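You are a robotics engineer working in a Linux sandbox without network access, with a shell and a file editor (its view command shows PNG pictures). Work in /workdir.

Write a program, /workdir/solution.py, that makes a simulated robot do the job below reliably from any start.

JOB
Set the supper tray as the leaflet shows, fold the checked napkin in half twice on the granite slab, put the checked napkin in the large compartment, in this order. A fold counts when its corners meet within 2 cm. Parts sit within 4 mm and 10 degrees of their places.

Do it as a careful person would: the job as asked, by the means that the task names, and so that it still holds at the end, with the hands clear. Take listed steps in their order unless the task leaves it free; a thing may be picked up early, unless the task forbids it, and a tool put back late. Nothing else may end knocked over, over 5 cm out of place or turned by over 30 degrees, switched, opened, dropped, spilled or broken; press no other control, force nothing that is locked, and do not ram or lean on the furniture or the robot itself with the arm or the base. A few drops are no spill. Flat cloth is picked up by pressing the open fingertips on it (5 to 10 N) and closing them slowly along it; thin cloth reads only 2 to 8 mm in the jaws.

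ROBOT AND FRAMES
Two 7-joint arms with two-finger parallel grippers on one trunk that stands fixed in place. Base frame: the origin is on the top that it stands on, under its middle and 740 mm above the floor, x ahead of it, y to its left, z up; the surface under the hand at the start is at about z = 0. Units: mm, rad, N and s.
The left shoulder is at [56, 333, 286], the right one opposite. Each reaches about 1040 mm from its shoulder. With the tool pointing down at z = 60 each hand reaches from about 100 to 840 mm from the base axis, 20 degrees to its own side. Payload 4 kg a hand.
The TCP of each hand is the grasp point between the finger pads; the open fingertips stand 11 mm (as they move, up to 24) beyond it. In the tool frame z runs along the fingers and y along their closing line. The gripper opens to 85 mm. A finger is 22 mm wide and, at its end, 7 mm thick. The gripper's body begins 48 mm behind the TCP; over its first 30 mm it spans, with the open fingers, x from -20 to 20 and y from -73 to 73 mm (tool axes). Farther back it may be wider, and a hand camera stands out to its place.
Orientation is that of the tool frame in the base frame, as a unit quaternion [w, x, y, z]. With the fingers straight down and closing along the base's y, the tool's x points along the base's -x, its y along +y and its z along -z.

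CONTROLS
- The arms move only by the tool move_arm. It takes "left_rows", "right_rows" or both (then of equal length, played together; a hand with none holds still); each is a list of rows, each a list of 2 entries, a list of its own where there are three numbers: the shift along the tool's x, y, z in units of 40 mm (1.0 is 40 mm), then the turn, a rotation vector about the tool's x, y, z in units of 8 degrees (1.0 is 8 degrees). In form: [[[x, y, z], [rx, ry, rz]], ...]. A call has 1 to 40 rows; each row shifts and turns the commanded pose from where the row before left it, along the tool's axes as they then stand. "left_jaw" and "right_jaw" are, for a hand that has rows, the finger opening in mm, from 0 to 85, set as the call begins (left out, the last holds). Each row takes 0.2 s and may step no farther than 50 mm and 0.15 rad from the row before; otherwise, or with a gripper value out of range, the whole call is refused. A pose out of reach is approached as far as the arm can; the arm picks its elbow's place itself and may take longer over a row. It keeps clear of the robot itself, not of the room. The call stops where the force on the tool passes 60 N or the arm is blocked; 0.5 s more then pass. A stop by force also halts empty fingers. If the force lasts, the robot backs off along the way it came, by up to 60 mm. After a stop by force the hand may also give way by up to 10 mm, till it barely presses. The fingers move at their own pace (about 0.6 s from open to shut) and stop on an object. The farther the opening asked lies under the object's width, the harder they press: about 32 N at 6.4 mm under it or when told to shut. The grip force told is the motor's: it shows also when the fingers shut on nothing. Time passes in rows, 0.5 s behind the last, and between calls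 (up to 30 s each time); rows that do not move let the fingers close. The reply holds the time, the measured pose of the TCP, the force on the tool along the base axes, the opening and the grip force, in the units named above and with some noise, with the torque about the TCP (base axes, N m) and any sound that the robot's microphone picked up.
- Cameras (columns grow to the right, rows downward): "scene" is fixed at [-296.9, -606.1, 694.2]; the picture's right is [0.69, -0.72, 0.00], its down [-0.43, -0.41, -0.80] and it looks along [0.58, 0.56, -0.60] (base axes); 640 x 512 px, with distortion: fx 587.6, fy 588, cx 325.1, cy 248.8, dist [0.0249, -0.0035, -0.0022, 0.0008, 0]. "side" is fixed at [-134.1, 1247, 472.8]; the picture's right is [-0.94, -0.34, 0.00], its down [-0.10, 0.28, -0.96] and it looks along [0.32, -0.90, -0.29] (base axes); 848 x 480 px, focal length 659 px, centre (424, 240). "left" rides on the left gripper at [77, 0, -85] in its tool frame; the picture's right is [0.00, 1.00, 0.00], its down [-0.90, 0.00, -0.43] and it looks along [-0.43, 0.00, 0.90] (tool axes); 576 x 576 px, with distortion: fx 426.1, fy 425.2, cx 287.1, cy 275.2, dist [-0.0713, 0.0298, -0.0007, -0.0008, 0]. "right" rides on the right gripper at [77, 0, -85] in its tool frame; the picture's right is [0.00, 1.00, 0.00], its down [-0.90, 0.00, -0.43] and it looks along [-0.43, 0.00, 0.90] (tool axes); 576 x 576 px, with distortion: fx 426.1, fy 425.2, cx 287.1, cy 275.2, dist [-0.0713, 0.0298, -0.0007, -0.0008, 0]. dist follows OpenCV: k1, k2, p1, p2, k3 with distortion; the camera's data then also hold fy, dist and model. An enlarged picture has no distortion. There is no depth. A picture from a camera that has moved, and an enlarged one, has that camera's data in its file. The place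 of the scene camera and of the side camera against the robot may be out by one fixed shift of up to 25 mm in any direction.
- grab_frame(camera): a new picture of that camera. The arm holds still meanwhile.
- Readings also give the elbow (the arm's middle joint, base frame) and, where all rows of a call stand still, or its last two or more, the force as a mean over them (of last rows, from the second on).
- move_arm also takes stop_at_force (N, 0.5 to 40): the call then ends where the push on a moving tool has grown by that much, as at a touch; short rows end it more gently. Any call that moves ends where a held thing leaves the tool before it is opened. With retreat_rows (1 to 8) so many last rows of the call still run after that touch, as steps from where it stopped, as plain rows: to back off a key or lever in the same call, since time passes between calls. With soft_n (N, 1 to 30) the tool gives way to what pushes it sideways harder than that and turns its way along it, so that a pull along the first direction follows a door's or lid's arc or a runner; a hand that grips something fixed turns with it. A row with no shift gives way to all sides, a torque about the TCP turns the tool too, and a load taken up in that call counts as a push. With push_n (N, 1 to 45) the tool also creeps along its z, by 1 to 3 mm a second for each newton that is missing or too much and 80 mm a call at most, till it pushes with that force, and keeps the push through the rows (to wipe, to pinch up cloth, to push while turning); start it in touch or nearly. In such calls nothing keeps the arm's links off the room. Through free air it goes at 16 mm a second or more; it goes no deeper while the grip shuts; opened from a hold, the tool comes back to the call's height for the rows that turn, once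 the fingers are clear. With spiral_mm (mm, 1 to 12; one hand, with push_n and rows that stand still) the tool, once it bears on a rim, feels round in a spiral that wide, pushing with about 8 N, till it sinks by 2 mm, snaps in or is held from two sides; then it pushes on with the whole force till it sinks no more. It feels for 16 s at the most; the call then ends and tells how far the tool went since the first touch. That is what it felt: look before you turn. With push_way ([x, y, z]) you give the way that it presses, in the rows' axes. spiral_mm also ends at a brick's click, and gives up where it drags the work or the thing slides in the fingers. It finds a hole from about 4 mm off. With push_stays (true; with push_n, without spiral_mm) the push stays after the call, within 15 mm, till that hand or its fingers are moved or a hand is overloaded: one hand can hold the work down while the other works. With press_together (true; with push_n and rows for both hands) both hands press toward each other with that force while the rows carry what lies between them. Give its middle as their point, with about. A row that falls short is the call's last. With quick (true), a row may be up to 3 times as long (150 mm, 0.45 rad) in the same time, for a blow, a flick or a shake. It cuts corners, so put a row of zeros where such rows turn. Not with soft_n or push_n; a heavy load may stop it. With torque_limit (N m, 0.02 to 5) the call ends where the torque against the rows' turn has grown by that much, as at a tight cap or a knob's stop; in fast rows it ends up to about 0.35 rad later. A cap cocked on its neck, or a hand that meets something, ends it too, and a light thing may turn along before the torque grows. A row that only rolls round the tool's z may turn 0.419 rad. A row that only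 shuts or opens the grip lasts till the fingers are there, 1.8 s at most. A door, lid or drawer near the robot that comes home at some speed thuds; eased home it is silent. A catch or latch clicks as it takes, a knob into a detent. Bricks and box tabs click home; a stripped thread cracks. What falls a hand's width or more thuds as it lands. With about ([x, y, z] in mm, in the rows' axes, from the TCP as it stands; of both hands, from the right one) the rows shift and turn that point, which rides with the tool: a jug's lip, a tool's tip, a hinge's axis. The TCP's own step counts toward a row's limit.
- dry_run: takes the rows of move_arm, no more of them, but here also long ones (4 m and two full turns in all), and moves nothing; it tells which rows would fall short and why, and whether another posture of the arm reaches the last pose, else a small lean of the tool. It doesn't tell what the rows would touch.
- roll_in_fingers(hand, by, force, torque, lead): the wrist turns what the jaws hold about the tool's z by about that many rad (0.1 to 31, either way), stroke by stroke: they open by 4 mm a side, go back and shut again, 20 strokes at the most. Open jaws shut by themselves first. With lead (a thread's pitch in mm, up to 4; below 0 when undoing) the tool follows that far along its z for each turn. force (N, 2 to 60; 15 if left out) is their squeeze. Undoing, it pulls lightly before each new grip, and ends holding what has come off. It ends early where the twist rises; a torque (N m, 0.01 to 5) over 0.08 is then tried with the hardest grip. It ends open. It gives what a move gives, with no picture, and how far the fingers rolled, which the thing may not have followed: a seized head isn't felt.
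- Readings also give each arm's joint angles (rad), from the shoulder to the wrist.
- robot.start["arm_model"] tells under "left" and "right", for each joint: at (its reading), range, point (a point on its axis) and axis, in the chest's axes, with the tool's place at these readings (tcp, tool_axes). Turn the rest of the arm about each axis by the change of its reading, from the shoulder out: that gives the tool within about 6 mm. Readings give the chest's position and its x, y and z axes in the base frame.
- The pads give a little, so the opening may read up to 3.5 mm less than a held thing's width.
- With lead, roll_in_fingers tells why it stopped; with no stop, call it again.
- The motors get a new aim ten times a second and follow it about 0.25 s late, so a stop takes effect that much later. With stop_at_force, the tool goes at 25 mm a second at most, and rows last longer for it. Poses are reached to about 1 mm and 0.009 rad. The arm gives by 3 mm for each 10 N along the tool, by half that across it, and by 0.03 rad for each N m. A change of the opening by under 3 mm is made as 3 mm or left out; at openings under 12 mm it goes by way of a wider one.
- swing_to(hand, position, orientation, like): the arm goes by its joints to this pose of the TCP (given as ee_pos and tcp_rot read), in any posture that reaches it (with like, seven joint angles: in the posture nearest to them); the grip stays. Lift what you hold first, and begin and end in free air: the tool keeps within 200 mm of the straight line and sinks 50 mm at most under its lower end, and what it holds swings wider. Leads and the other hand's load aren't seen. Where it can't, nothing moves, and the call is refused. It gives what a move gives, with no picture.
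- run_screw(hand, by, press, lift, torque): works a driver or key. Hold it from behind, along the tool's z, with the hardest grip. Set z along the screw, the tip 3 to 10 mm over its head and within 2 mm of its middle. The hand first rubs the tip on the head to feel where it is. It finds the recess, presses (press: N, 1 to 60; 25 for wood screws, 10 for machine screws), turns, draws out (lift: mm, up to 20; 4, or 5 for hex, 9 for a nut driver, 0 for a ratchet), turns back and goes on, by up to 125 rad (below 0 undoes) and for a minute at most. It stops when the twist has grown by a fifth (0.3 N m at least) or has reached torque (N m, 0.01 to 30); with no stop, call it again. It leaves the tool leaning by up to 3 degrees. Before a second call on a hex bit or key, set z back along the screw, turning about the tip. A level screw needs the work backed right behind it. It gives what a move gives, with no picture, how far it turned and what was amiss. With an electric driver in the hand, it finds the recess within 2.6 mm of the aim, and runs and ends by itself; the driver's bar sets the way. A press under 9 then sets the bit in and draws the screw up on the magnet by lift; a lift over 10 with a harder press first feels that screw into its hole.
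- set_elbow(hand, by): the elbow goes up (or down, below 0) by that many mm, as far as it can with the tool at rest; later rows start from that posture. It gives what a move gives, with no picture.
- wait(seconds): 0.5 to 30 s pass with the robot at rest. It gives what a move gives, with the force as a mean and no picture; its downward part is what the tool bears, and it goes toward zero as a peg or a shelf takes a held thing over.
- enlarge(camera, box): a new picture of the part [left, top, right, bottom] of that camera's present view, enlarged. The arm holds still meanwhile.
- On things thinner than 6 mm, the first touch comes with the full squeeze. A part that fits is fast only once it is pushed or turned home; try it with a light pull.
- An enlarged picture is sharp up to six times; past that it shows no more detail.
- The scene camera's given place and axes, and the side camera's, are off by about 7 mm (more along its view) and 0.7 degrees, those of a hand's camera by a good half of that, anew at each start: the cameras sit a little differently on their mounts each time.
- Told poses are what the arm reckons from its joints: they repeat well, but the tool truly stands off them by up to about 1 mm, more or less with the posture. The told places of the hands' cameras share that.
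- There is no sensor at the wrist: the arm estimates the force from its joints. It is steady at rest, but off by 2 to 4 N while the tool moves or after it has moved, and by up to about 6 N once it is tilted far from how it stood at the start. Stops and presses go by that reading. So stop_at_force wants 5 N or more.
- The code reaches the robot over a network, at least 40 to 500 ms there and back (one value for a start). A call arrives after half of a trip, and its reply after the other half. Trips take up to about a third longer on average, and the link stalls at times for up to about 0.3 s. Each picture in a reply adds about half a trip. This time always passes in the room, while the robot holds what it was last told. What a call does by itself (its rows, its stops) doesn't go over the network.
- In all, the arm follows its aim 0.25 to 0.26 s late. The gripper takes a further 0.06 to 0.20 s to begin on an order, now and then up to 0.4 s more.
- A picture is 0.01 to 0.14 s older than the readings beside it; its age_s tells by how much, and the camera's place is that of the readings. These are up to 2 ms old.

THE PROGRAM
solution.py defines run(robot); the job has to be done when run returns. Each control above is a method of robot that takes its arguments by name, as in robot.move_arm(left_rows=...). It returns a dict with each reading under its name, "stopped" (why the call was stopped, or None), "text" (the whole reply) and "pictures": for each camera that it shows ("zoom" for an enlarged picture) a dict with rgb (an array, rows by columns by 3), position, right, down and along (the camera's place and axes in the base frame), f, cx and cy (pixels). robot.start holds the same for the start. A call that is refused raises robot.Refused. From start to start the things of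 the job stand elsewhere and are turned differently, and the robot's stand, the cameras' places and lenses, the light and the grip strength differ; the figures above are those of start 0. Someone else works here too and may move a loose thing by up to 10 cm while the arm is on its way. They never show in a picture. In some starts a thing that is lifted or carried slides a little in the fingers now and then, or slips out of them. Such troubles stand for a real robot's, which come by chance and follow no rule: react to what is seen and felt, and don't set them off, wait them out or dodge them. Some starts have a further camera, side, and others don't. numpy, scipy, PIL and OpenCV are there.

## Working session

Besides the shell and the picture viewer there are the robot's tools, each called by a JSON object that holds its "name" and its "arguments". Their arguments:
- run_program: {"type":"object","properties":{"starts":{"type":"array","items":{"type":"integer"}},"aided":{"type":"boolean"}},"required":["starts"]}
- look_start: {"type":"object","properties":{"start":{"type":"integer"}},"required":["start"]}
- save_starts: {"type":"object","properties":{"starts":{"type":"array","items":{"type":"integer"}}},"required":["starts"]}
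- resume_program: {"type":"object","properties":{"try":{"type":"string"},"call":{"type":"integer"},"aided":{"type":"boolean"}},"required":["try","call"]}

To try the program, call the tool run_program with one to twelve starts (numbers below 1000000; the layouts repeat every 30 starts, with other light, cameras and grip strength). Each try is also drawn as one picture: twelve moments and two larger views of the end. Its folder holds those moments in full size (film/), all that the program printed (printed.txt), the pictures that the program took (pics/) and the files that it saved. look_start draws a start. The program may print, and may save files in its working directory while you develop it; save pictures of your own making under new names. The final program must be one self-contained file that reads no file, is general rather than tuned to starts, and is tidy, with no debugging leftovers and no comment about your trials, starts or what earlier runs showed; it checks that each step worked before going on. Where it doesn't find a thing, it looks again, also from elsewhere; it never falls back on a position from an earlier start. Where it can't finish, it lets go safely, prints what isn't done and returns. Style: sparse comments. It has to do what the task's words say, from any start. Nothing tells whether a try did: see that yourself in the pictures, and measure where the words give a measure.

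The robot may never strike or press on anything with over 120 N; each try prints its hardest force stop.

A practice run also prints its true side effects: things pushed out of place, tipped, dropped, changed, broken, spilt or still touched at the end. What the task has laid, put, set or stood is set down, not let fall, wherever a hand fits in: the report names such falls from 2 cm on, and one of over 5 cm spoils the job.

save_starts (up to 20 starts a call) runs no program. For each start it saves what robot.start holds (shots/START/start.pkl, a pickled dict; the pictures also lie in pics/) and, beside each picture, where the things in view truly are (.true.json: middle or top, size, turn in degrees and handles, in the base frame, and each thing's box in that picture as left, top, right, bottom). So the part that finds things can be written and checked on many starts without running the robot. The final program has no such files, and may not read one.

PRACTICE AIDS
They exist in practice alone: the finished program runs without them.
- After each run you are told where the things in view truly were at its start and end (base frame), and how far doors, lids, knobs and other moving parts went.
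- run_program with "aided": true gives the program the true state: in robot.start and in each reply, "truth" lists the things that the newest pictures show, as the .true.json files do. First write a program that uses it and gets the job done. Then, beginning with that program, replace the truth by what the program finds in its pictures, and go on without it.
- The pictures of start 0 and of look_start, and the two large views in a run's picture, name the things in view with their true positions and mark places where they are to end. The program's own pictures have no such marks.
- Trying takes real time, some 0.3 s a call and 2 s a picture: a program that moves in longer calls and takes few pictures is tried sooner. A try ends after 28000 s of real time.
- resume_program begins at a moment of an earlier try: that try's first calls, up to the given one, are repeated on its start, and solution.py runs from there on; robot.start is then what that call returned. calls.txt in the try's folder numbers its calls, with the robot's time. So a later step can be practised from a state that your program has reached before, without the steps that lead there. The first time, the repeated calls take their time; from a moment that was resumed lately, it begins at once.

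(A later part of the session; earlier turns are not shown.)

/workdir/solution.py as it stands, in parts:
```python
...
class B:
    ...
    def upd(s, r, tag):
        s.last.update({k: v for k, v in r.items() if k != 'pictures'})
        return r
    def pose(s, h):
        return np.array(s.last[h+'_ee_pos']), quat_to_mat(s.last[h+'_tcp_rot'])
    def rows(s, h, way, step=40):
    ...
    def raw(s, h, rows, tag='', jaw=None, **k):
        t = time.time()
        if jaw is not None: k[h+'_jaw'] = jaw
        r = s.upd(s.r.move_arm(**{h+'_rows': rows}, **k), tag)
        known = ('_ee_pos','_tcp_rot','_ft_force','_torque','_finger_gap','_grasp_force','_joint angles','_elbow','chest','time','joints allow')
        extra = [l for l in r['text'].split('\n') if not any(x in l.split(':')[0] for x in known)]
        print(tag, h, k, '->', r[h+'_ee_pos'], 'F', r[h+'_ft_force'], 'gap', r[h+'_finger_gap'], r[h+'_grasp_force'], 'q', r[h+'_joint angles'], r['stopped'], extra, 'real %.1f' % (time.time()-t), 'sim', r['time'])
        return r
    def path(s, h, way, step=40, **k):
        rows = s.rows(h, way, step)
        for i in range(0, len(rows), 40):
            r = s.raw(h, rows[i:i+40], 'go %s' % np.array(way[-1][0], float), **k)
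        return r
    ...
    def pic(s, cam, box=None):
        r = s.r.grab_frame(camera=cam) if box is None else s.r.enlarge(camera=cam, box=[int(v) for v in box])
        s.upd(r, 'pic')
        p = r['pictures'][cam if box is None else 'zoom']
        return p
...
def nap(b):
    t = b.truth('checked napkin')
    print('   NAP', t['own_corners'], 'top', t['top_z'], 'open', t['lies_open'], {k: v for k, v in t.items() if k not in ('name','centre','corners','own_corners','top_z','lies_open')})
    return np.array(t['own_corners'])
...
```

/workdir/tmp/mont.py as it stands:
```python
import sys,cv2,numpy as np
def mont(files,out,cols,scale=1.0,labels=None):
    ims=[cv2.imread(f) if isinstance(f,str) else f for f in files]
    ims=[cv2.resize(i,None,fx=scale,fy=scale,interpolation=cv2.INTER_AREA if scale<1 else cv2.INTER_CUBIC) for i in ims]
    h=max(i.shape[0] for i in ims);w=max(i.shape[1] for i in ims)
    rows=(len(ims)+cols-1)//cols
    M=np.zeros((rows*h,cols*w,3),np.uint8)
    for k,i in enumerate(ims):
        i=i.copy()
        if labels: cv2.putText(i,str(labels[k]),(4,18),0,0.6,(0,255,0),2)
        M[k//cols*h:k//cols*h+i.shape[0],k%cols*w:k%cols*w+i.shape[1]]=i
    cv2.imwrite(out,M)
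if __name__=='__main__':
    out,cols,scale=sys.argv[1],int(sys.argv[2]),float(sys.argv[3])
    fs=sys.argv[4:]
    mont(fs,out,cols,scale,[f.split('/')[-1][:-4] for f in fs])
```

```bash
cd /workdir; cat > dev/a_motion.py <<'E'
import cv2
import numpy as np
from scipy import ndimage
from scipy.optimize import least_squares
from scipy.spatial.transform import Rotation

UP = np.array([0.0, 0.0, 1.0])
TOOL_DOWN = np.diag([-1.0, 1.0, -1.0])
STILL = [[0.0, 0.0, 0.0], [0.0, 0.0, 0.0]]
TIP = 24.0  # closed fingertips beyond the TCP


class Trouble(Exception):
    """A step that did not work out."""


def unit(v):
    v = np.asarray(v, float)
    return v / max(np.linalg.norm(v), 1e-9)


def norm(v):
    return float(np.linalg.norm(v))


def at(xy, z):
    return np.array([xy[0], xy[1], z], float)


def heading(v):
    return float(np.degrees(np.arctan2(v[1], v[0])))


def way(degrees):
    return np.array([np.cos(np.radians(degrees)), np.sin(np.radians(degrees)), 0.0])


def wrap(degrees):
    return (degrees + 180.0) % 360.0 - 180.0


def turn(axis, degrees):
    return Rotation.from_rotvec(unit(axis) * np.radians(degrees)).as_matrix()


def tool(yaw, pitch=0.0):
    """Fingers down with the camera facing `yaw`; pitch swings the fingertips that way."""
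    return turn(UP, yaw) @ turn([0, -1, 0], pitch) @ TOOL_DOWN


def reach_of_tips(gap):
    return float(np.interp(gap, [0, 20, 40, 60, 85], [23.7, 23.9, 21.9, 18.5, 10.6]))


def subdivide(pose, poses, step, twist=0.13):
    """The poses with enough others between them to keep each step short."""
    p0, r0 = pose
    out = []
    for p1, r1 in poses:
        rot = Rotation.from_matrix(r0.T @ r1).as_rotvec()
        n = int(max(1, np.ceil(norm(p1 - p0) / step), np.ceil(norm(rot) / twist)))
        between = Rotation.from_rotvec(np.arange(1, n + 1)[:, None] / n * rot).as_matrix()
        out += [(p0 + (p1 - p0) * (i + 1) / n, r0 @ between[i]) for i in range(n)]
        p0, r0 = p1, r1
    return out


class Chain:
    """Kinematics of one arm, for many postures at once."""

    def __init__(self, start, side):
        model = start["arm_model"][side]
        origin, chest = np.array(start["chest position"]), np.array(start["chest axes"])
        self.rest = np.array(model["at"])
        self.limits = np.array(model["range"])
        self.points = np.array(model["point"]) @ chest + origin
        self.axes = np.array([unit(a) for a in model["axis"]]) @ chest
        self.tcp = np.array(model["tcp"]) @ chest + origin
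        self.frame = Rotation.from_matrix((np.array(model["tool_axes"]) @ chest).T).as_matrix()
        self.skews = [np.cross(np.eye(3), a) for a in self.axes]
        self.base = self.points[0]

    def forward(self, q):
        r, t = np.tile(np.eye(3), (len(q), 1, 1)), np.zeros((len(q), 3))
        points, axes = np.zeros((2, len(q), 7, 3))
        for i, k in enumerate(self.skews):
            points[:, i], axes[:, i] = r @ self.points[i] + t, r @ self.axes[i]
            d = (q[:, i] - self.rest[i])[:, None, None]
            r = r @ (np.eye(3) + np.sin(d) * k + (1 - np.cos(d)) * (k @ k))
            t = points[:, i] - r @ self.points[i]
        return r @ self.tcp + t, r @ self.frame, points, axes

    def approach(self, q, pose, rounds):
        """Least joint motion toward a pose, as the arm's own controller goes."""
        for i in range(rounds + 1):
            p, r, points, axes = self.forward(q)
            error = np.hstack([(pose[0] - p) / 300,
                               Rotation.from_matrix(pose[1] @ r.transpose(0, 2, 1)).as_rotvec()])
            if i == rounds:
                return q, np.linalg.norm(error, axis=1) * 300, points
            jac = np.concatenate([np.cross(axes, p[:, None] - points) / 300, axes], axis=2)
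            gram = jac.transpose(0, 2, 1) @ jac + 1e-4 * np.eye(6)
            dq = (jac @ np.linalg.solve(gram, error[..., None]))[..., 0]
            q = q + dq / np.maximum(1, np.abs(dq).max(axis=1, keepdims=True) / 0.4)

    def strain(self, q, miss, points):
        """0 for an easy posture; 1 and more is not to be used."""
        room = np.minimum(q - self.limits[:, 0], self.limits[:, 1] - q)
        room[:, 3] = np.minimum(room[:, 3], (q[:, 3] - 0.25) / 2)
        tight = np.array([0.35, 0.25, 0.35, 0.03, 0.35, 0.08, 0.35])
        easy = np.array([0.9, 0.8, 0.9, 0.14, 0.9, 0.3, 0.8])
        joints = np.clip((easy - room) / (easy - tight), 0, None).max(axis=1)
        elbow = np.clip((520 - points[:, 3, 2]) / 260, 0, None)
        return np.maximum.reduce([joints, elbow, np.clip(miss / 2 - 0.5, 0, None)])

    def postures(self, pose):
        wrist = pose[0] - 310 * pose[1][:, 2] - self.base
        now = self.points[5] - self.base
        bearing = np.radians(wrap(heading(wrist) - heading(now))) * np.sign(self.axes[0, 2])
        normal = np.cross(UP, self.axes[1])
        lean = np.radians(wrap(heading(now) - heading(normal * np.sign(normal @ now))))
        q1 = self.rest[0] + bearing + lean * np.sign(self.axes[0, 2])
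        seeds = np.array([[q1 + 0.5 * s * k, 0.6, s, 1.6, 0.0, q6, q7] for s, k in
                          ((0, 0), (0.7, 1), (0.7, -1), (-0.7, 1), (-0.7, -1))
                          for q6 in (0.9, -0.4) for q7 in (-1.5, 1.5)])
        q, miss, points = self.approach(seeds, pose, 22)
        q = np.radians(wrap(np.degrees(q)))
        return q[(self.strain(q, miss, points) < 1) & (q[:, 1] > -0.6)]

    def follow(self, q, poses):
        """The worst strain on the way through the poses, from each posture in q."""
        worst = np.zeros(len(q))
        for pose in poses:
            before = q
            q, miss, points = self.approach(q, pose, 2)
            jump = np.clip(np.abs(q - before).max(axis=1) / 0.35 - 1, 0, None)
            worst = np.maximum.reduce([worst, self.strain(q, miss, points), jump])
            if worst.min() >= 1:
                break
        return worst

    def plan(self, poses, near):
        """The posture from which the poses are followed best, and its strain."""
        q = self.postures(poses[0])
        if not len(q):
            return None, np.inf
        strain = self.follow(q, subdivide(poses[0], poses, 40))
        rank = strain + 0.02 * np.linalg.norm(q - near, axis=1) + 0.08 * np.abs(q[:, 2]) + 9 * (strain >= 1)
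        best = int(np.argmin(rank))
        return q[best], float(strain[best])
E
cat > tmp/t.py <<'E'
exec(open('dev/a_motion.py').read())
import pickle,time
np.set_printoptions(precision=2,suppress=True,linewidth=200)
for s in (0,1,3,19):
  st=pickle.load(open(f'shots/{s}/start.pkl','rb'))
  for h in ('left','right'):
    c=Chain(st,h); q0=np.array(st[h+'_joint angles'])
    print(s,h,c.forward(q0[None])[0],st[h+'_ee_pos'])
    for p,y in (([400,0,50],0),([300,600*np.sign(c.base[1]),50],90),([100,0,50],-90)):
        t=time.time(); print('  ',p,y,len(c.postures((np.array(p,float),tool(y)))),c.plan([(np.array(p,float),tool(y)),(np.array(p,float)+[50,0,100],tool(y+30))],q0),round(time.time()-t,3))
E
python3 tmp/t.py
```

```text
0 left [[437.46 323.06 333.77]] [437.1, 323.3, 333.5]
   [400, 0, 50] 0 14 (array([ 0.64,  0.73, -0.2 ,  1.74,  0.21,  0.69,  2.19]), 0.0) 0.016
   [300, np.float64(600.0), 50] 90 15 (array([-0.99,  0.57, -0.19,  2.12,  0.23,  0.46,  2.19]), 0.0) 0.016
   [100, 0, 50] -90 13 (array([ 0.67,  0.98, -1.25,  2.19,  1.21,  1.  ,  2.05]), 0.0) 0.016
0 right [[452.99 -76.92 319.8 ]] [453.4, -76.9, 319.7]
   [400, 0, 50] 0 14 (array([ 0.13,  1.12, -1.21,  1.72,  1.15,  1.18,  1.46]), 0.17846397426189706) 0.016
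   [300, np.float64(-600.0), 50] 90 19 (array([-0.85,  0.56,  0.  ,  2.13, -0.  ,  0.45, -0.72]), 0.0) 0.016
   [100, 0, 50] -90 17 (array([ 1.47,  0.53,  0.03,  2.22, -0.04,  0.39,  0.16]), 0.0) 0.015
1 left [[454.14 -74.31 344.52]] [453.7, -75.0, 343.8]
   [400, 0, 50] 0 14 (array([ 0.64,  0.73, -0.2 ,  1.74,  0.21,  0.69,  2.19]), 0.0) 0.015
   [300, np.float64(600.0), 50] 90 15 (array([-0.99,  0.57, -0.19,  2.12,  0.23,  0.46,  2.19]), 0.0) 0.015
   [100, 0, 50] -90 13 (array([ 0.67,  0.98, -1.25,  2.19,  1.21,  1.  ,  2.05]), 0.0) 0.015
1 right [[ 386.82 -447.43  324.47]] [387.2, -447.0, 324.2]
   [400, 0, 50] 0 14 (array([ 0.13,  1.12, -1.21,  1.72,  1.15,  1.18,  1.46]), 0.1786728899553076) 0.015
   [300, np.float64(-600.0), 50] 90 19 (array([-0.85,  0.56,  0.  ,  2.13, -0.  ,  0.45, -0.72]), 0.0) 0.015
   [100, 0, 50] -90 17 (array([ 1.47,  0.53,  0.03,  2.22, -0.04,  0.39,  0.16]), 0.0) 0.015
3 left [[543.09 -29.58 306.46]] [542.6, -30.1, 306.3]
   [400, 0, 50] 0 14 (array([ 0.64,  0.73, -0.2 ,  1.74,  0.21,  0.69,  2.19]), 0.0) 0.015
   [300, np.float64(600.0), 50] 90 15 (array([-0.99,  0.57, -0.19,  2.12,  0.23,  0.46,  2.19]), 0.0) 0.015
   [100, 0, 50] -90 13 (array([ 0.67,  0.98, -1.25,  2.19,  1.21,  1.  ,  2.05]), 0.0) 0.015
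3 right [[ 375.78 -502.64  319.76]] [375.0, -502.7, 319.9]
   [400, 0, 50] 0 14 (array([ 0.13,  1.12, -1.21,  1.72,  1.15,  1.18,  1.46]), 0.17887634741491987) 0.015
   [300, np.float64(-600.0), 50] 90 19 (array([-0.85,  0.56,  0.  ,  2.13, -0.  ,  0.45, -0.72]), 0.0) 0.015
   [100, 0, 50] -90 17 (array([ 1.47,  0.53,  0.03,  2.22, -0.04,  0.4 ,  0.16]), 0.0) 0.015
19 left [[416.09 349.36 314.3 ]] [416.2, 349.7, 314.2]
   [400, 0, 50] 0 2 (array([ 0.5 ,  0.76, -0.41,  1.73,  0.43,  0.73,  2.  ]), 0.0) 0.014
   [300, np.float64(600.0), 50] 90 2 (array([-1.1 ,  0.6 , -0.34,  2.12,  0.41,  0.49,  2.01]), 0.0) 0.014
   [100, 0, 50] -90 4 (array([ 0.95,  0.65, -0.69,  2.2 ,  0.81,  0.56,  2.45]), 0.464878012689154) 0.015
19 right [[375.77 -23.36 337.21]] [375.6, -23.0, 337.0]
   [400, 0, 50] 0 14 (array([ 0.13,  1.12, -1.21,  1.72,  1.15,  1.18,  1.46]), 0.17943934778963747) 0.015
   [300, np.float64(-600.0), 50] 90 19 (array([-0.85,  0.56,  0.  ,  2.13, -0.  ,  0.45, -0.72]), 0.0) 0.015
   [100, 0, 50] -90 17 (array([ 1.47,  0.53,  0.03,  2.22, -0.04,  0.4 ,  0.16]), 0.0) 0.015
```

```bash
cd /workdir; python3 - <<'E'
s=open('dev/a_motion.py').read()
a=s.index("        now = self.points[5] - self.base"); b=s.index("        seeds = ")
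s=s[:a]+"""        lean = heading(np.cross(self.axes[1], UP))
        q1 = self.rest[0] + np.radians(wrap(heading(wrist) - lean)) * np.sign(self.axes[0, 2])
"""+s[b:]
s+='''

class Hand:
    """One arm with its gripper and camera."""

    def __init__(self, robot, readings, side):
        self.robot, self.readings, self.side = robot, readings, side
        self.chain = Chain(robot.start, side)

    def read(self, name):
        return np.array(self.readings[f"{self.side}_{name}"], float)

    @property
    def pose(self):
        w, x, y, z = self.read("tcp_rot")
        return self.read("ee_pos"), Rotation.from_quat([x, y, z, w]).as_matrix()

    @property
    def joints(self):
        return self.read("joint angles")

    @property
    def gap(self):
        return float(self.read("finger_gap"))

    def call(self, control, **arguments):
        reply = getattr(self.robot, control)(**arguments)
        self.readings.update(reply)
        return reply

    def rows(self, rows, jaw=None, **options):
        if jaw is not None:
            options[f"{self.side}_jaw"] = float(np.clip(jaw, 0, 85))
        return self.call("move_arm", **{f"{self.side}_rows": rows}, **options)

    def stay(self, count=1, **options):
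        return self.rows([STILL] * count, **options)

    def move(self, poses, step=40.0, settle=0, **options):
        """Through the poses in straight lines; returns why it was stopped, or None."""
        p0, r0 = self.pose
        rows = []
        for p, r in subdivide((p0, r0), poses, step):
            spin = np.degrees(Rotation.from_matrix(r0.T @ r).as_rotvec())
            rows.append([(r0.T @ (p - p0) / 40).tolist(), (spin / 8).tolist()])
            p0, r0 = p, r
        rows += [STILL] * settle
        for i in range(0, len(rows), 40):
            reply = self.rows(rows[i:i + 40], **options)
            if reply["stopped"]:
                return reply["stopped"]
            if "out of reach" in reply["text"] and norm(self.pose[0] - p0) > 4:
                return "out of reach"
        return None

    def swing(self, pose, q):
        x, y, z, w = Rotation.from_matrix(pose[1]).as_quat()
        return self.call("swing_to", hand=self.side, position=pose[0].tolist(),
                         orientation=[w, x, y, z], like=q.tolist())
'''
open('dev/a_motion.py','w').write(s)
E
python3 tmp/t.py | tail -8
cat > dev/xl.py <<'E'

import os, time, pickle
np.set_printoptions(precision=1, suppress=True, linewidth=200)
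LOG = open('log.txt', 'a')
def log(*a):
    print(*a, file=LOG, flush=True)
def start_no():
    return int(os.getcwd().split('start')[-1].split('_')[0])
_call = Hand.call
def _logged(self, control, **k):
    t = time.time()
    r = _call(self, control, **k); h = self.side
    if h+'_ee_pos' in r:
        known = ('_ee_pos','_tcp_rot','_ft_force','_torque','_finger_gap','_grasp_force','_joint angles','_elbow','chest','time','joints allow','mean force')
        extra = [l[:200] for l in r['text'].split('\n') if not any(x in l.split(':')[0] for x in known)]
        log('%.1f' % r['time'], control, h, {a: (len(v) if 'rows' in a and not isinstance(v, int) else v) for a, v in k.items() if a not in ('hand','position','orientation','like')}, '->', r[h+'_ee_pos'], 'F', r[h+'_ft_force'], 'gap', r[h+'_finger_gap'], r[h+'_grasp_force'], 'q', np.round(r[h+'_joint angles'], 2).tolist(), extra or '', 'real %.1f' % (time.time()-t))
    return r
Hand.call = _logged
def truth(H, name):
    for t in H.readings.get('truth', []):
        if t['name'] == name: return t
def zoom_at(H, cam, P, size):
    c = H.robot.start['pictures'][cam]
    d = np.array(P, float) - c['position']; z = d @ c['along']
    u, v = c['cx'] + c['f']*(d @ c['right'])/z, c['cy'] + c['f']*(d @ c['down'])/z
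    h, w = c['rgb'].shape[:2]; a = min(w/2, size/2*c['f']/z); b = a*h/w
    u = np.clip(u, a, w-a); v = np.clip(v, b, h-b)
    return H.call('enlarge', camera=cam, box=[int(x) for x in (u-a, v-b, u+a, v+b)])['pictures']['zoom']
def pic(H, cam=None):
    return H.call('grab_frame', camera=cam or H.side)['pictures'][cam or H.side]
def nap(H, tag=''):
    t = truth(H, 'checked napkin')
    s = 'NAP %s %s top %s open %s' % (tag, np.array(t['own_corners']).astype(int).tolist(), t['top_z'], t['lies_open'])
    log(s)
    return np.array(t['own_corners'])
def goto(H, poses, jaw=None, safe=170):
    p, r = H.pose
    if p[2] < safe - 5: H.move([(at(p, safe), r)], jaw=jaw)
    first = (at(poses[0][0], max(safe, poses[0][0][2])), poses[0][1])
    q, s = H.chain.plan([first] + poses, H.joints)
    log('plan strain', s)
    direct = H.chain.follow(H.joints[None], subdivide(H.pose, [first] + poses, 40))[0]
    if direct < min(s + 0.2, 0.9):
        H.move([first], jaw=jaw)
    else:
        H.swing(first, q)
        if jaw is not None: H.stay(1, jaw=jaw)
def best(H, options):
    res = [(H.chain.plan(o, H.joints)[1] + c, i) for i, (c, o) in enumerate(options)]
    log('options', [round(r[0], 2) for r in res])
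    return min(res)[1]
def arc(g, e, Hh, R0, R1, n=16, z0=9.5, zend=20, shape=1.0):
    g = at(g, z0); e = at(e, z0); rv = Rotation.from_matrix(R1 @ R0.T).as_rotvec()
    out = []
    for i in range(1, n+1):
        s = i/n; u = (1-np.cos(np.pi*s))/2
        R = Rotation.from_rotvec(rv*s).as_matrix() @ R0
        out.append((g + (e-g)*u + UP*(Hh*abs(np.sin(np.pi*s))**shape + (zend-z0)*s) - TIP*R[:, 2], R))
    return out
def pinch(H, g, R, jaw=36, force=7, z=9.5):
    p = at(g, z) - reach_of_tips(jaw)*R[:, 2]
    H.move([(p + 40*UP, R)], jaw=jaw)
    H.move([(p + 2*UP, R)], step=20)
    H.stay(2, push_n=force)
    H.stay(2, push_n=force, jaw=0)
    log('pinched', H.gap)
def overview(H, mid, tag, z=300):
    opts = [(0.002*abs(y), [(at(mid, z) + 100*way(y)*0.35, tool(y, -22))]) for y in (0, 90, -90, 180)]
    o = opts[best(H, opts)][1]
    goto(H, o, jaw=85)
    pic(H)
    return nap(H, tag)
def inward(H, g, R):
    """lean the tool as much as the reach asks"""
    d = at(g, 0) - at(H.chain.base, 0); r = norm(d)
    ax = np.cross(UP, unit(d))
    if r < 265: return turn(ax, np.degrees(np.arcsin((265-r)/330))) @ R
    if r > 690: return turn(ax, -np.degrees(np.arcsin((r-690)/330))) @ R
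    return R
def carry(H, g, e, close_dir, Hh, tilt, jaw=36, z=9.5, zend=22, spin=0, mid=None, force=7, shots=(), shape=1.0, opening=22):
    ax = np.cross(UP, unit(at(e, 0) - at(g, 0)))
    opts = []
    for t in (tilt, tilt*0.7, tilt*0.4, 0):
        for yaw in (close_dir + 90, close_dir - 90):
            R0 = inward(H, g, tool(yaw)); R1 = inward(H, e, turn(ax, t) @ tool(yaw + spin))
            opts.append((0.02*(tilt - t), [(at(g, z) - TIP*R0[:, 2], R0)] + arc(g, e, Hh, R0, R1, z0=z, zend=zend, shape=shape)))
    W = opts[best(H, opts)][1]
    goto(H, W, jaw=jaw, safe=130)
    pinch(H, g, W[0][1], jaw, force, z)
    if 'grip' in shots: pic(H)
    H.move(W[1:9])
    if 'mid' in shots: zoom_at(H, 'scene', mid + 40*UP, 560); nap(H, 'mid')
    H.move(W[9:])
    if 'end' in shots: pic(H); nap(H, 'end')
    H.stay(1, jaw=opening)
    p, R = H.pose
    H.move([(p - 25*R[:, 2], R), (p - 25*R[:, 2] + 70*UP, R)], step=25)
E
cat > dev/x3.py <<'E'
def run(robot):
    H = Hand(robot, dict(robot.start), 'right'); s = start_no()
    C = nap(H); NL, NR, FR, FL = C; mid = C.mean(0)
    ey = unit(FL-FR); ex = unit(FR-NR)
    # close_dir, height, tilt, second close offset, second height, second tilt
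    cd, H1, t1, H2, t2 = {3: (90, 100, 40, 100, 40), 4: (45, 120, 0, 120, 0), 5: (135, 70, 40, 70, 40), 33: (45, 70, 30, 140, 30), 35: (0, 100, 40, 60, 40), 12: (135, 120, 40, 120, 40)}[s]
    g = FR - 12*ex + 12*ey; e = FL - 12*ex - 12*ey
    carry(H, g, e, cd, H1, t1, mid=mid)
    C = overview(H, mid, 'one'); NL, NR, FR, FL = C
    a, b = unit(FR - NR), unit(NL - NR)
    inn = unit(at(a + b, 0))
    g = NR + 17*inn; e = NL + 12*ex - 12*ey
    carry(H, g, e, heading(inn) + (cd - 135), H2, t2, mid=mid, shots=('mid',))
    C = overview(H, mid, 'two')
    zoom_at(H, 'scene', mid + 40*UP, 560)
E
cat dev/a_motion.py dev/xl.py dev/x3.py > solution.py
cat > tmp/runm.py <<'E'
import sys,glob; sys.path.insert(0,'/workdir/tmp')
from mont import mont
import cv2
# usage: runm.py run starts(comma) indices(comma) size
run,starts,idx,size=sys.argv[1],sys.argv[2].split(','),[int(i) for i in sys.argv[3].split(',')],int(sys.argv[4])
cols=int(sys.argv[5]) if len(sys.argv)>5 else len(idx)
fs=[];L=[]
for s in starts:
    g=sorted(f for f in glob.glob(f'/workdir/runs/{run}_start{s}/pics/*.png') if '/000_' not in f)
    for i in idx:
        try: im=cv2.imread(g[i])
        except IndexError: im=cv2.imread(g[-1])*0
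        fs.append(cv2.resize(im,(size,size*im.shape[0]//im.shape[1]),interpolation=cv2.INTER_AREA)); L.append(f'{s}:{i}')
mont(fs,'/workdir/tmp/m1.png',cols,1.0,L)
E
```

```text
19 left [[416.09 349.36 314.3 ]] [416.2, 349.7, 314.2]
   [400, 0, 50] 0 14 (array([ 0.64,  0.73, -0.2 ,  1.74,  0.21,  0.69,  2.19]), 0.0) 0.014
   [300, np.float64(600.0), 50] 90 15 (array([-0.99,  0.57, -0.19,  2.12,  0.23,  0.46,  2.19]), 0.0) 0.014
   [100, 0, 50] -90 13 (array([ 0.67,  0.98, -1.25,  2.19,  1.21,  1.  ,  2.06]), 0.0) 0.013
19 right [[375.77 -23.36 337.21]] [375.6, -23.0, 337.0]
   [400, 0, 50] 0 14 (array([ 0.13,  1.12, -1.21,  1.72,  1.15,  1.18,  1.46]), 0.17943934778963747) 0.014
   [300, np.float64(-600.0), 50] 90 19 (array([-0.85,  0.56,  0.  ,  2.13, -0.  ,  0.45, -0.72]), 0.0) 0.014
   [100, 0, 50] -90 17 (array([ 1.47,  0.53,  0.03,  2.22, -0.04,  0.4 ,  0.16]), 0.0) 0.014
```

{"name": "run_program", "arguments": {"starts": [3,4,5,12,33,35], "aided": true}}

```text
start 3: the program ran to its end; ended at 59 s after 29 calls; force stops 0; side effects: none; picture: runs/006_start3/film.png
truly, at the start (base frame, mm): soup cup middle [98.0, -72.0, 34.0], turned -141.0 degrees; soup cup cover middle [260.0, -11.0, 17.0], turned -125.0 degrees; salt pot middle [429.0, 120.0, 27.0], turned 133.0 degrees; pepper pot middle [475.0, 150.0, 27.0], turned -144.0 degrees; relish dish middle [401.0, -43.0, 16.0], turned -117.0 degrees; beech soup spoon middle [228.0, 78.0, 7.0], turned -80.0 degrees; checked napkin middle [371.0, -594.0, 8.0], its own corners [[209.0, -422.0, 9.0], [202.0, -746.0, 9.0], [525.0, -759.0, 9.0], [532.0, -436.0, 9.0]], 100% lying open; granite slab top [371.0, -593.0, 8.0], turned -91.0 degrees; large compartment top [301.0, -192.0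, 6.0], turned -91.0 degrees; leaflet middle [646.0, -178.0, 133.0], turned -91.0 degrees; supper tray middle [357.0, -223.0, 9.0], turned -91.0 degrees; empanada middle [422.0, 271.0, 23.0], turned -88.0 degrees
truly, at the end (base frame, mm): soup cup middle [98.0, -72.0, 34.0], turned -141.0 degrees; soup cup cover middle [260.0, -11.0, 17.0], turned -125.0 degrees; salt pot middle [429.0, 120.0, 27.0], turned 133.0 degrees; pepper pot middle [475.0, 150.0, 27.0], turned -144.0 degrees; relish dish middle [401.0, -43.0, 16.0], turned -117.0 degrees; beech soup spoon middle [228.0, 78.0, 7.0], turned -80.0 degrees; checked napkin middle [363.0, -507.0, 12.0], its own corners [[221.0, -399.0, 9.0], [228.0, -472.0, 32.0], [509.0, -513.0, 11.0], [537.0, -465.0, 9.0]], 50% lying open; granite slab top [371.0, -593.0, 8.0], turned -91.0 degrees; large compartment top [301.0, -192.0, 6.0], turned -91.0 degrees; leaflet middle [651.0, -177.0, 133.0], turned -90.0 degrees; supper tray middle [357.0, -223.0, 9.0], turned -91.0 degrees; empanada middle [422.0, 271.0, 23.0], turned -88.0 degrees

start 4: the program ran to its end; ended at 64 s after 28 calls; force stops 0; side effects: none; picture: runs/006_start4/film.png
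truly, at the start (base frame, mm): soup cup middle [143.0, 6.0, 34.0], turned -72.0 degrees; soup cup cover middle [373.0, -22.0, 17.0], turned -105.0 degrees; salt pot middle [442.0, 121.0, 27.0], turned -176.0 degrees; pepper pot middle [480.0, 65.0, 27.0], turned 71.0 degrees; relish dish middle [505.0, 169.0, 16.0], turned 58.0 degrees; beech soup spoon middle [283.0, 100.0, 7.0], turned -77.0 degrees; checked napkin middle [371.0, -594.0, 8.0], its own corners [[209.0, -422.0, 9.0], [202.0, -746.0, 9.0], [525.0, -759.0, 9.0], [532.0, -436.0, 9.0]], 100% lying open; granite slab top [371.0, -593.0, 8.0], turned -91.0 degrees; large compartment top [301.0, -192.0, 6.0], turned -91.0 degrees; supper tray middle [357.0, -223.0, 9.0], turned -91.0 degrees; leaflet middle [646.0, -178.0, 133.0], turned -91.0 degrees; empanada middle [422.0, 271.0, 23.0], turned -88.0 degrees; empanada middle [340.0, 272.0, 23.0], turned -97.0 degrees
truly, at the end (base frame, mm): soup cup middle [143.0, 6.0, 34.0], turned -72.0 degrees; soup cup cover middle [373.0, -22.0, 17.0], turned -105.0 degrees; salt pot middle [442.0, 121.0, 27.0], turned -176.0 degrees; pepper pot middle [480.0, 65.0, 27.0], turned 71.0 degrees; relish dish middle [505.0, 169.0, 16.0], turned 58.0 degrees; beech soup spoon middle [283.0, 100.0, 7.0], turned -77.0 degrees; checked napkin middle [419.0, -530.0, 14.0], its own corners [[217.0, -467.0, 9.0], [426.0, -701.0, 9.0], [539.0, -465.0, 10.0], [538.0, -448.0, 9.0]], 54% lying open; granite slab top [371.0, -593.0, 8.0], turned -91.0 degrees; large compartment top [301.0, -192.0, 6.0], turned -91.0 degrees; supper tray middle [357.0, -223.0, 9.0], turned -91.0 degrees; leaflet middle [646.0, -178.0, 133.0], turned -91.0 degrees; empanada middle [422.0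, 271.0, 23.0], turned -88.0 degrees; empanada middle [340.0, 272.0, 23.0], turned -97.0 degrees

start 5: the program ran to its end; ended at 75 s after 30 calls; force stops 0; side effects: none; picture: runs/006_start5/film.png
truly, at the start (base frame, mm): soup cup middle [110.0, -59.0, 34.0], turned 23.0 degrees; soup cup cover middle [252.0, 16.0, 17.0], turned -70.0 degrees; salt pot middle [445.0, 111.0, 27.0], turned 111.0 degrees; pepper pot middle [484.0, 57.0, 27.0], turned -123.0 degrees; relish dish middle [511.0, 169.0, 16.0], turned 139.0 degrees; beech soup spoon middle [249.0, 84.0, 7.0], turned -122.0 degrees; checked napkin middle [371.0, -594.0, 8.0], its own corners [[209.0, -422.0, 9.0], [202.0, -746.0, 9.0], [525.0, -759.0, 9.0], [532.0, -436.0, 9.0]], 100% lying open; granite slab top [371.0, -593.0, 8.0], turned -91.0 degrees; large compartment top [301.0, -192.0, 6.0], turned -91.0 degrees; supper tray middle [357.0, -223.0, 9.0], turned -91.0 degrees; leaflet middle [646.0, -178.0, 133.0], turned -91.0 degrees
truly, at the end (base frame, mm): soup cup middle [110.0, -59.0, 34.0], turned 23.0 degrees; soup cup cover middle [252.0, 16.0, 17.0], turned -70.0 degrees; salt pot middle [445.0, 111.0, 27.0], turned 111.0 degrees; pepper pot middle [484.0, 57.0, 27.0], turned -123.0 degrees; relish dish middle [511.0, 169.0, 16.0], turned 139.0 degrees; beech soup spoon middle [249.0, 84.0, 7.0], turned -122.0 degrees; checked napkin middle [365.0, -500.0, 17.0], its own corners [[210.0, -392.0, 9.0], [227.0, -497.0, 10.0], [503.0, -455.0, 18.0], [530.0, -437.0, 9.0]], 45% lying open; granite slab top [371.0, -593.0, 8.0], turned -91.0 degrees; large compartment top [301.0, -192.0, 6.0], turned -91.0 degrees; supper tray middle [357.0, -223.0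, 9.0], turned -91.0 degrees; leaflet middle [650.0, -177.0, 133.0], turned -90.0 degrees

start 12: the program ran to its end; ended at 66 s after 30 calls; force stops 0; side effects: none; picture: runs/006_start12/film.png
truly, at the start (base frame, mm): soup cup middle [121.0, -45.0, 34.0], turned -26.0 degrees; soup cup cover middle [259.0, -2.0, 17.0], turned -118.0 degrees; salt pot middle [594.0, 133.0, 27.0], turned -79.0 degrees; pepper pot middle [515.0, 101.0, 27.0], turned 33.0 degrees; relish dish middle [453.0, -16.0, 16.0], turned -111.0 degrees; beech soup spoon middle [292.0, 63.0, 7.0], turned -116.0 degrees; checked napkin middle [371.0, -594.0, 8.0], its own corners [[209.0, -422.0, 9.0], [202.0, -746.0, 9.0], [525.0, -759.0, 9.0], [532.0, -436.0, 9.0]], 100% lying open; granite slab top [371.0, -593.0, 8.0], turned -91.0 degrees; large compartment top [301.0, -192.0, 6.0], turned -91.0 degrees; supper tray middle [357.0, -223.0, 9.0], turned -91.0 degrees; leaflet middle [646.0, -178.0, 133.0], turned -91.0 degrees; empanada middle [422.0, 271.0, 23.0], turned -88.0 degrees; empanada middle [340.0, 272.0, 23.0], turned -97.0 degrees; walnut board middle [340.0, 272.0, 6.0], turned -91.0 degrees; empanada middle [258.0, 273.0, 23.0], turned -86.0 degrees
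truly, at the end (base frame, mm): soup cup middle [121.0, -45.0, 34.0], turned -26.0 degrees; soup cup cover middle [259.0, -2.0, 17.0], turned -118.0 degrees; salt pot middle [594.0, 133.0, 27.0], turned -79.0 degrees; pepper pot middle [515.0, 101.0, 27.0], turned 33.0 degrees; relish dish middle [453.0, -16.0, 16.0], turned -111.0 degrees; beech soup spoon middle [292.0, 63.0, 7.0], turned -116.0 degrees; checked napkin middle [378.0, -528.0, 12.0], its own corners [[214.0, -444.0, 9.0], [227.0, -514.0, 30.0], [526.0, -513.0, 10.0], [538.0, -455.0, 9.0]], 50% lying open; granite slab top [371.0, -593.0, 8.0], turned -91.0 degrees; large compartment top [301.0, -192.0, 6.0], turned -91.0 degrees; supper tray middle [357.0, -223.0, 9.0], turned -91.0 degrees; leaflet middle [651.0, -177.0, 133.0], turned -90.0 degrees; empanada middle [422.0, 271.0, 23.0], turned -88.0 degrees; empanada middle [340.0, 272.0, 23.0], turned -97.0 degrees; walnut board middle [340.0, 272.0, 6.0], turned -91.0 degrees; empanada middle [258.0, 273.0, 23.0], turned -86.0 degrees

start 33: the program ran to its end; ended at 64 s after 28 calls; force stops 0; side effects: none; picture: runs/006_start33/film.png
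truly, at the start (base frame, mm): soup cup middle [98.0, -72.0, 34.0], turned -141.0 degrees; soup cup cover middle [260.0, -11.0, 17.0], turned -125.0 degrees; salt pot middle [429.0, 120.0, 27.0], turned 133.0 degrees; pepper pot middle [475.0, 150.0, 27.0], turned -144.0 degrees; relish dish middle [401.0, -43.0, 16.0], turned -117.0 degrees; beech soup spoon middle [228.0, 78.0, 7.0], turned -80.0 degrees; checked napkin middle [371.0, -594.0, 8.0], its own corners [[209.0, -422.0, 9.0], [202.0, -746.0, 9.0], [525.0, -759.0, 9.0], [532.0, -436.0, 9.0]], 100% lying open; granite slab top [371.0, -593.0, 8.0], turned -91.0 degrees; large compartment top [301.0, -192.0, 6.0], turned -91.0 degrees; leaflet middle [646.0, -178.0, 133.0], turned -91.0 degrees; supper tray middle [357.0, -223.0, 9.0], turned -91.0 degrees; empanada middle [422.0, 271.0, 23.0], turned -88.0 degrees; empanada middle [340.0, 272.0, 23.0], turned -97.0 degrees
truly, at the end (base frame, mm): soup cup middle [98.0, -72.0, 34.0], turned -141.0 degrees; soup cup cover middle [260.0, -11.0, 17.0], turned -125.0 degrees; salt pot middle [429.0, 120.0, 27.0], turned 133.0 degrees; pepper pot middle [475.0, 150.0, 27.0], turned -144.0 degrees; relish dish middle [401.0, -43.0, 16.0], turned -117.0 degrees; beech soup spoon middle [228.0, 78.0, 7.0], turned -80.0 degrees; checked napkin middle [407.0, -525.0, 15.0], its own corners [[212.0, -452.0, 9.0], [374.0, -679.0, 9.0], [520.0, -446.0, 51.0], [532.0, -428.0, 9.0]], 53% lying open; granite slab top [371.0, -593.0, 8.0], turned -91.0 degrees; large compartment top [301.0, -192.0, 6.0], turned -91.0 degrees; leaflet middle [646.0, -178.0, 133.0], turned -91.0 degrees; supper tray middle [357.0, -223.0, 9.0], turned -91.0 degrees; empanada middle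 [422.0, 271.0, 23.0], turned -88.0 degrees; empanada middle [340.0, 272.0, 23.0], turned -97.0 degrees

start 35: the program ran to its end; ended at 58 s after 28 calls; force stops 0; side effects: none; picture: runs/006_start35/film.png
truly, at the start (base frame, mm): soup cup middle [110.0, -59.0, 34.0], turned 23.0 degrees; soup cup cover middle [252.0, 16.0, 17.0], turned -70.0 degrees; salt pot middle [445.0, 111.0, 27.0], turned 111.0 degrees; pepper pot middle [484.0, 57.0, 27.0], turned -123.0 degrees; relish dish middle [511.0, 169.0, 16.0], turned 139.0 degrees; beech soup spoon middle [249.0, 84.0, 7.0], turned -122.0 degrees; checked napkin middle [371.0, -594.0, 8.0], its own corners [[209.0, -422.0, 9.0], [202.0, -746.0, 9.0], [525.0, -759.0, 9.0], [532.0, -436.0, 9.0]], 100% lying open; granite slab top [371.0, -593.0, 8.0], turned -91.0 degrees; large compartment top [301.0, -192.0, 6.0], turned -91.0 degrees; supper tray middle [357.0, -223.0, 9.0], turned -91.0 degrees; leaflet middle [646.0, -178.0, 133.0], turned -91.0 degrees; empanada middle [422.0, 271.0, 23.0], turned -88.0 degrees; empanada middle [340.0, 272.0, 23.0], turned -97.0 degrees
truly, at the end (base frame, mm): soup cup middle [110.0, -59.0, 34.0], turned 23.0 degrees; soup cup cover middle [252.0, 16.0, 17.0], turned -70.0 degrees; salt pot middle [445.0, 111.0, 27.0], turned 111.0 degrees; pepper pot middle [484.0, 57.0, 27.0], turned -123.0 degrees; relish dish middle [511.0, 169.0, 16.0], turned 139.0 degrees; beech soup spoon middle [249.0, 84.0, 7.0], turned -122.0 degrees; checked napkin middle [357.0, -489.0, 11.0], its own corners [[194.0, -426.0, 9.0], [228.0, -481.0, 10.0], [491.0, -485.0, 10.0], [518.0, -425.0, 9.0]], 46% lying open; granite slab top [371.0, -593.0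, 8.0], turned -91.0 degrees; large compartment top [301.0, -192.0, 6.0], turned -91.0 degrees; supper tray middle [357.0, -223.0, 9.0], turned -91.0 degrees; leaflet middle [646.0, -178.0, 133.0], turned -91.0 degrees; empanada middle [422.0, 271.0, 23.0], turned -88.0 degrees; empanada middle [340.0, 272.0, 23.0], turned -97.0 degrees
```

```bash
cd /workdir; grep -H -E "NAP (one|two)|pinched|reach" runs/006_*/log.txt | cut -c10-220; python3 tmp/runm.py 006 3,4,5,12,33,35 0,1,2 320 6
```

```text
start12/log.txt:pinched 1.7
start12/log.txt:NAP one [[224, -479, 9], [426, -727, 9], [526, -450, 36], [545, -447, 9]] top 48.0 open 0.59
start12/log.txt:pinched 1.7
start12/log.txt:NAP two [[214, -444, 9], [227, -514, 30], [526, -513, 10], [538, -455, 9]] top 36.0 open 0.5
start3/log.txt:pinched 1.9
start3/log.txt:NAP one [[227, -450, 9], [395, -708, 9], [537, -436, 15], [551, -454, 9]] top 46.0 open 0.59
start3/log.txt:pinched 1.9
start3/log.txt:NAP two [[221, -399, 9], [228, -472, 32], [509, -513, 11], [537, -465, 9]] top 36.0 open 0.5
start33/log.txt:pinched 2.2
start33/log.txt:NAP one [[212, -452, 9], [373, -679, 9], [521, -444, 52], [532, -427, 9]] top 52.0 open 0.53
start33/log.txt:pinched 0.0
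start33/log.txt:NAP two [[212, -452, 9], [374, -679, 9], [520, -446, 51], [532, -428, 9]] top 51.0 open 0.53
start35/log.txt:pinched 2.0
start35/log.txt:NAP one [[218, -448, 9], [378, -685, 9], [538, -449, 31], [540, -426, 9]] top 37.0 open 0.57
start35/log.txt:pinched 1.5
start35/log.txt:NAP two [[194, -426, 9], [228, -481, 10], [491, -485, 10], [518, -425, 9]] top 27.0 open 0.46
start4/log.txt:pinched 2.1
start4/log.txt:NAP one [[217, -453, 9], [420, -695, 9], [534, -462, 13], [539, -448, 9]] top 41.0 open 0.55
start4/log.txt:pinched 0.0
start4/log.txt:NAP two [[217, -467, 9], [426, -701, 9], [539, -465, 10], [538, -448, 9]] top 43.0 open 0.54
start5/log.txt:pinched 1.5
start5/log.txt:NAP one [[220, -459, 9], [272, -612, 10], [522, -432, 20], [540, -408, 9]] top 35.0 open 0.55
start5/log.txt:pinched 2.0
start5/log.txt:NAP two [[210, -392, 9], [227, -497, 10], [503, -455, 18], [530, -437, 9]] top 53.0 open 0.45
```

View /workdir/tmp/m1.png

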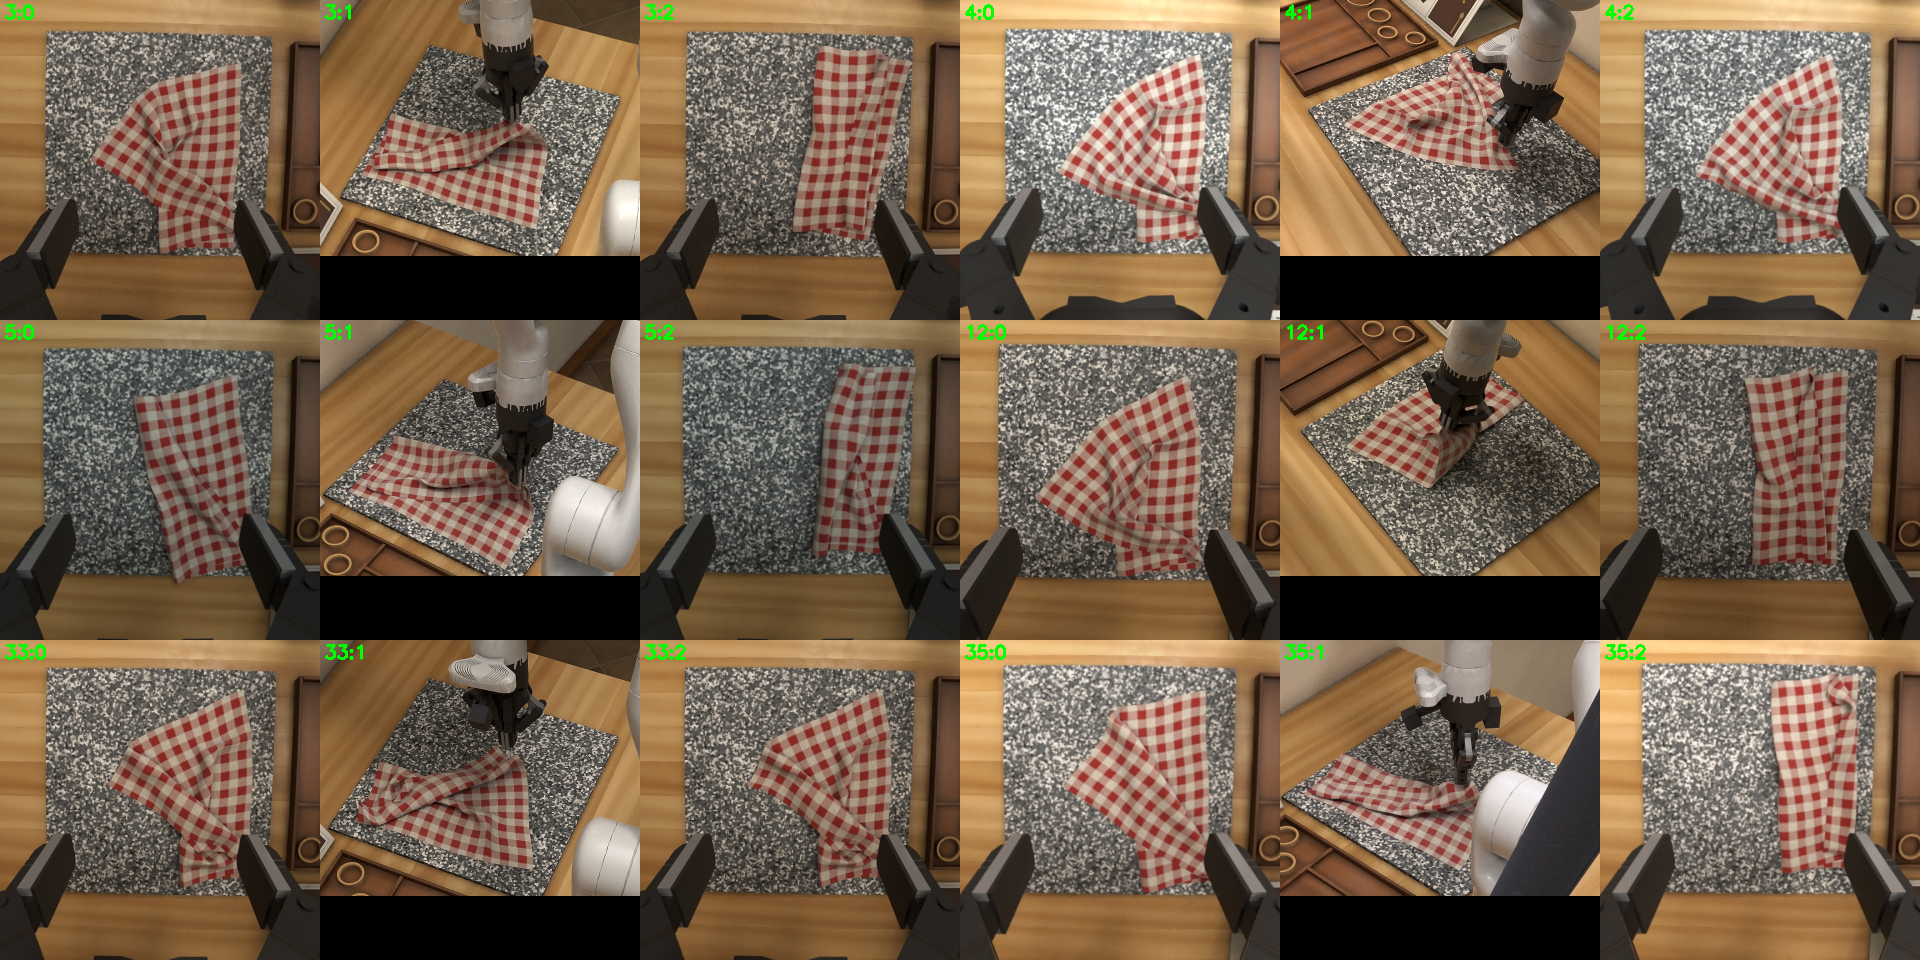

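```bash
cd /workdir; cat >> dev/xl.py <<'E'
def profile(g, e, R0, pts, z0=9.5):
    """pts: (distance along (negative: from the end), height, tilt)"""
    g = at(g, z0); e = at(e, z0); d = unit(e-g); L = norm(e-g); ax = np.cross(UP, d)
    out = []
    for s, h, t in pts:
        R = turn(ax, t) @ R0
        out.append((g + d*(s if s < 1000 - 500 else L + s - 1000) + UP*h - TIP*R[:, 2], R))
    return out
def run_profile(H, g, e, close_dir, pts, jaw=36, z=9.5, force=7, mid=None, shots=(), opening=22, step=30):
    opts = [(0, profile(g, e, inward(H, g, tool(yaw)), [(0, 0, 0)] + pts, z)) for yaw in (close_dir+90, close_dir-90)]
    W = opts[best(H, opts)][1]
    goto(H, W, jaw=jaw, safe=130)
    pinch(H, g, W[0][1], jaw, force, z)
    k = 1
    for i in list(shots) + [len(W)-1]:
        if i >= k: H.move(W[k:i+1], step=step)
        k = i+1
        if i in shots: zoom_at(H, 'scene', mid + 40*UP, 520); nap(H, 'mid')
    H.stay(1, jaw=opening)
    p, R = H.pose
    H.move([(p - 25*R[:, 2], R), (p - 25*R[:, 2] + 70*UP, R)], step=25)
E
cat > dev/x4.py <<'E'
def run(robot):
    H = Hand(robot, dict(robot.start), 'right'); s = start_no()
    C = nap(H); NL, NR, FR, FL = C; mid = C.mean(0)
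    ey = unit(FL-FR); ex = unit(FR-NR)
    if s in (3, 4, 5, 33, 35, 34):
        h, t, jaw = {3: (45, 45, 36), 4: (70, 45, 36), 5: (70, 45, 70), 33: (100, 45, 36), 35: (30, 50, 36), 34: (55, 45, 70)}[s]
        g = (FR+NR)/2 + (jaw/2-4)*ey; e = (FL+NL)/2 - 10*ey
        run_profile(H, g, e, 88, [(h*0.3, h*0.6, t*0.6), (h*0.9, h, t), (130, h, t), (930, h, t), (1000, 18, t)], jaw=jaw, mid=mid, shots=(2, 3))
    elif s == 27:
        g = mid; e = mid + 300*ey
        run_profile(H, g, e, 88, [(0, 80, 0), (0, 175, 0), (30, 150, 10), (90, 80, 30), (160, 15, 40)], jaw=50, mid=mid, shots=(1, 2))
    elif s == 29:
        g = (FR+FL)/2 - 12*ex; e = g + 300*unit(ey + 0.5*ex)
        run_profile(H, g, e, 88, [(0, 160, 0), (-180, 370, 0), (-140, 300, 0), (100, 25, 0)], jaw=40, mid=mid, shots=(1, 2))
    C = overview(H, mid, 'one')
E
cat dev/a_motion.py dev/xl.py dev/x4.py > solution.py
```

```text
(no output)
```

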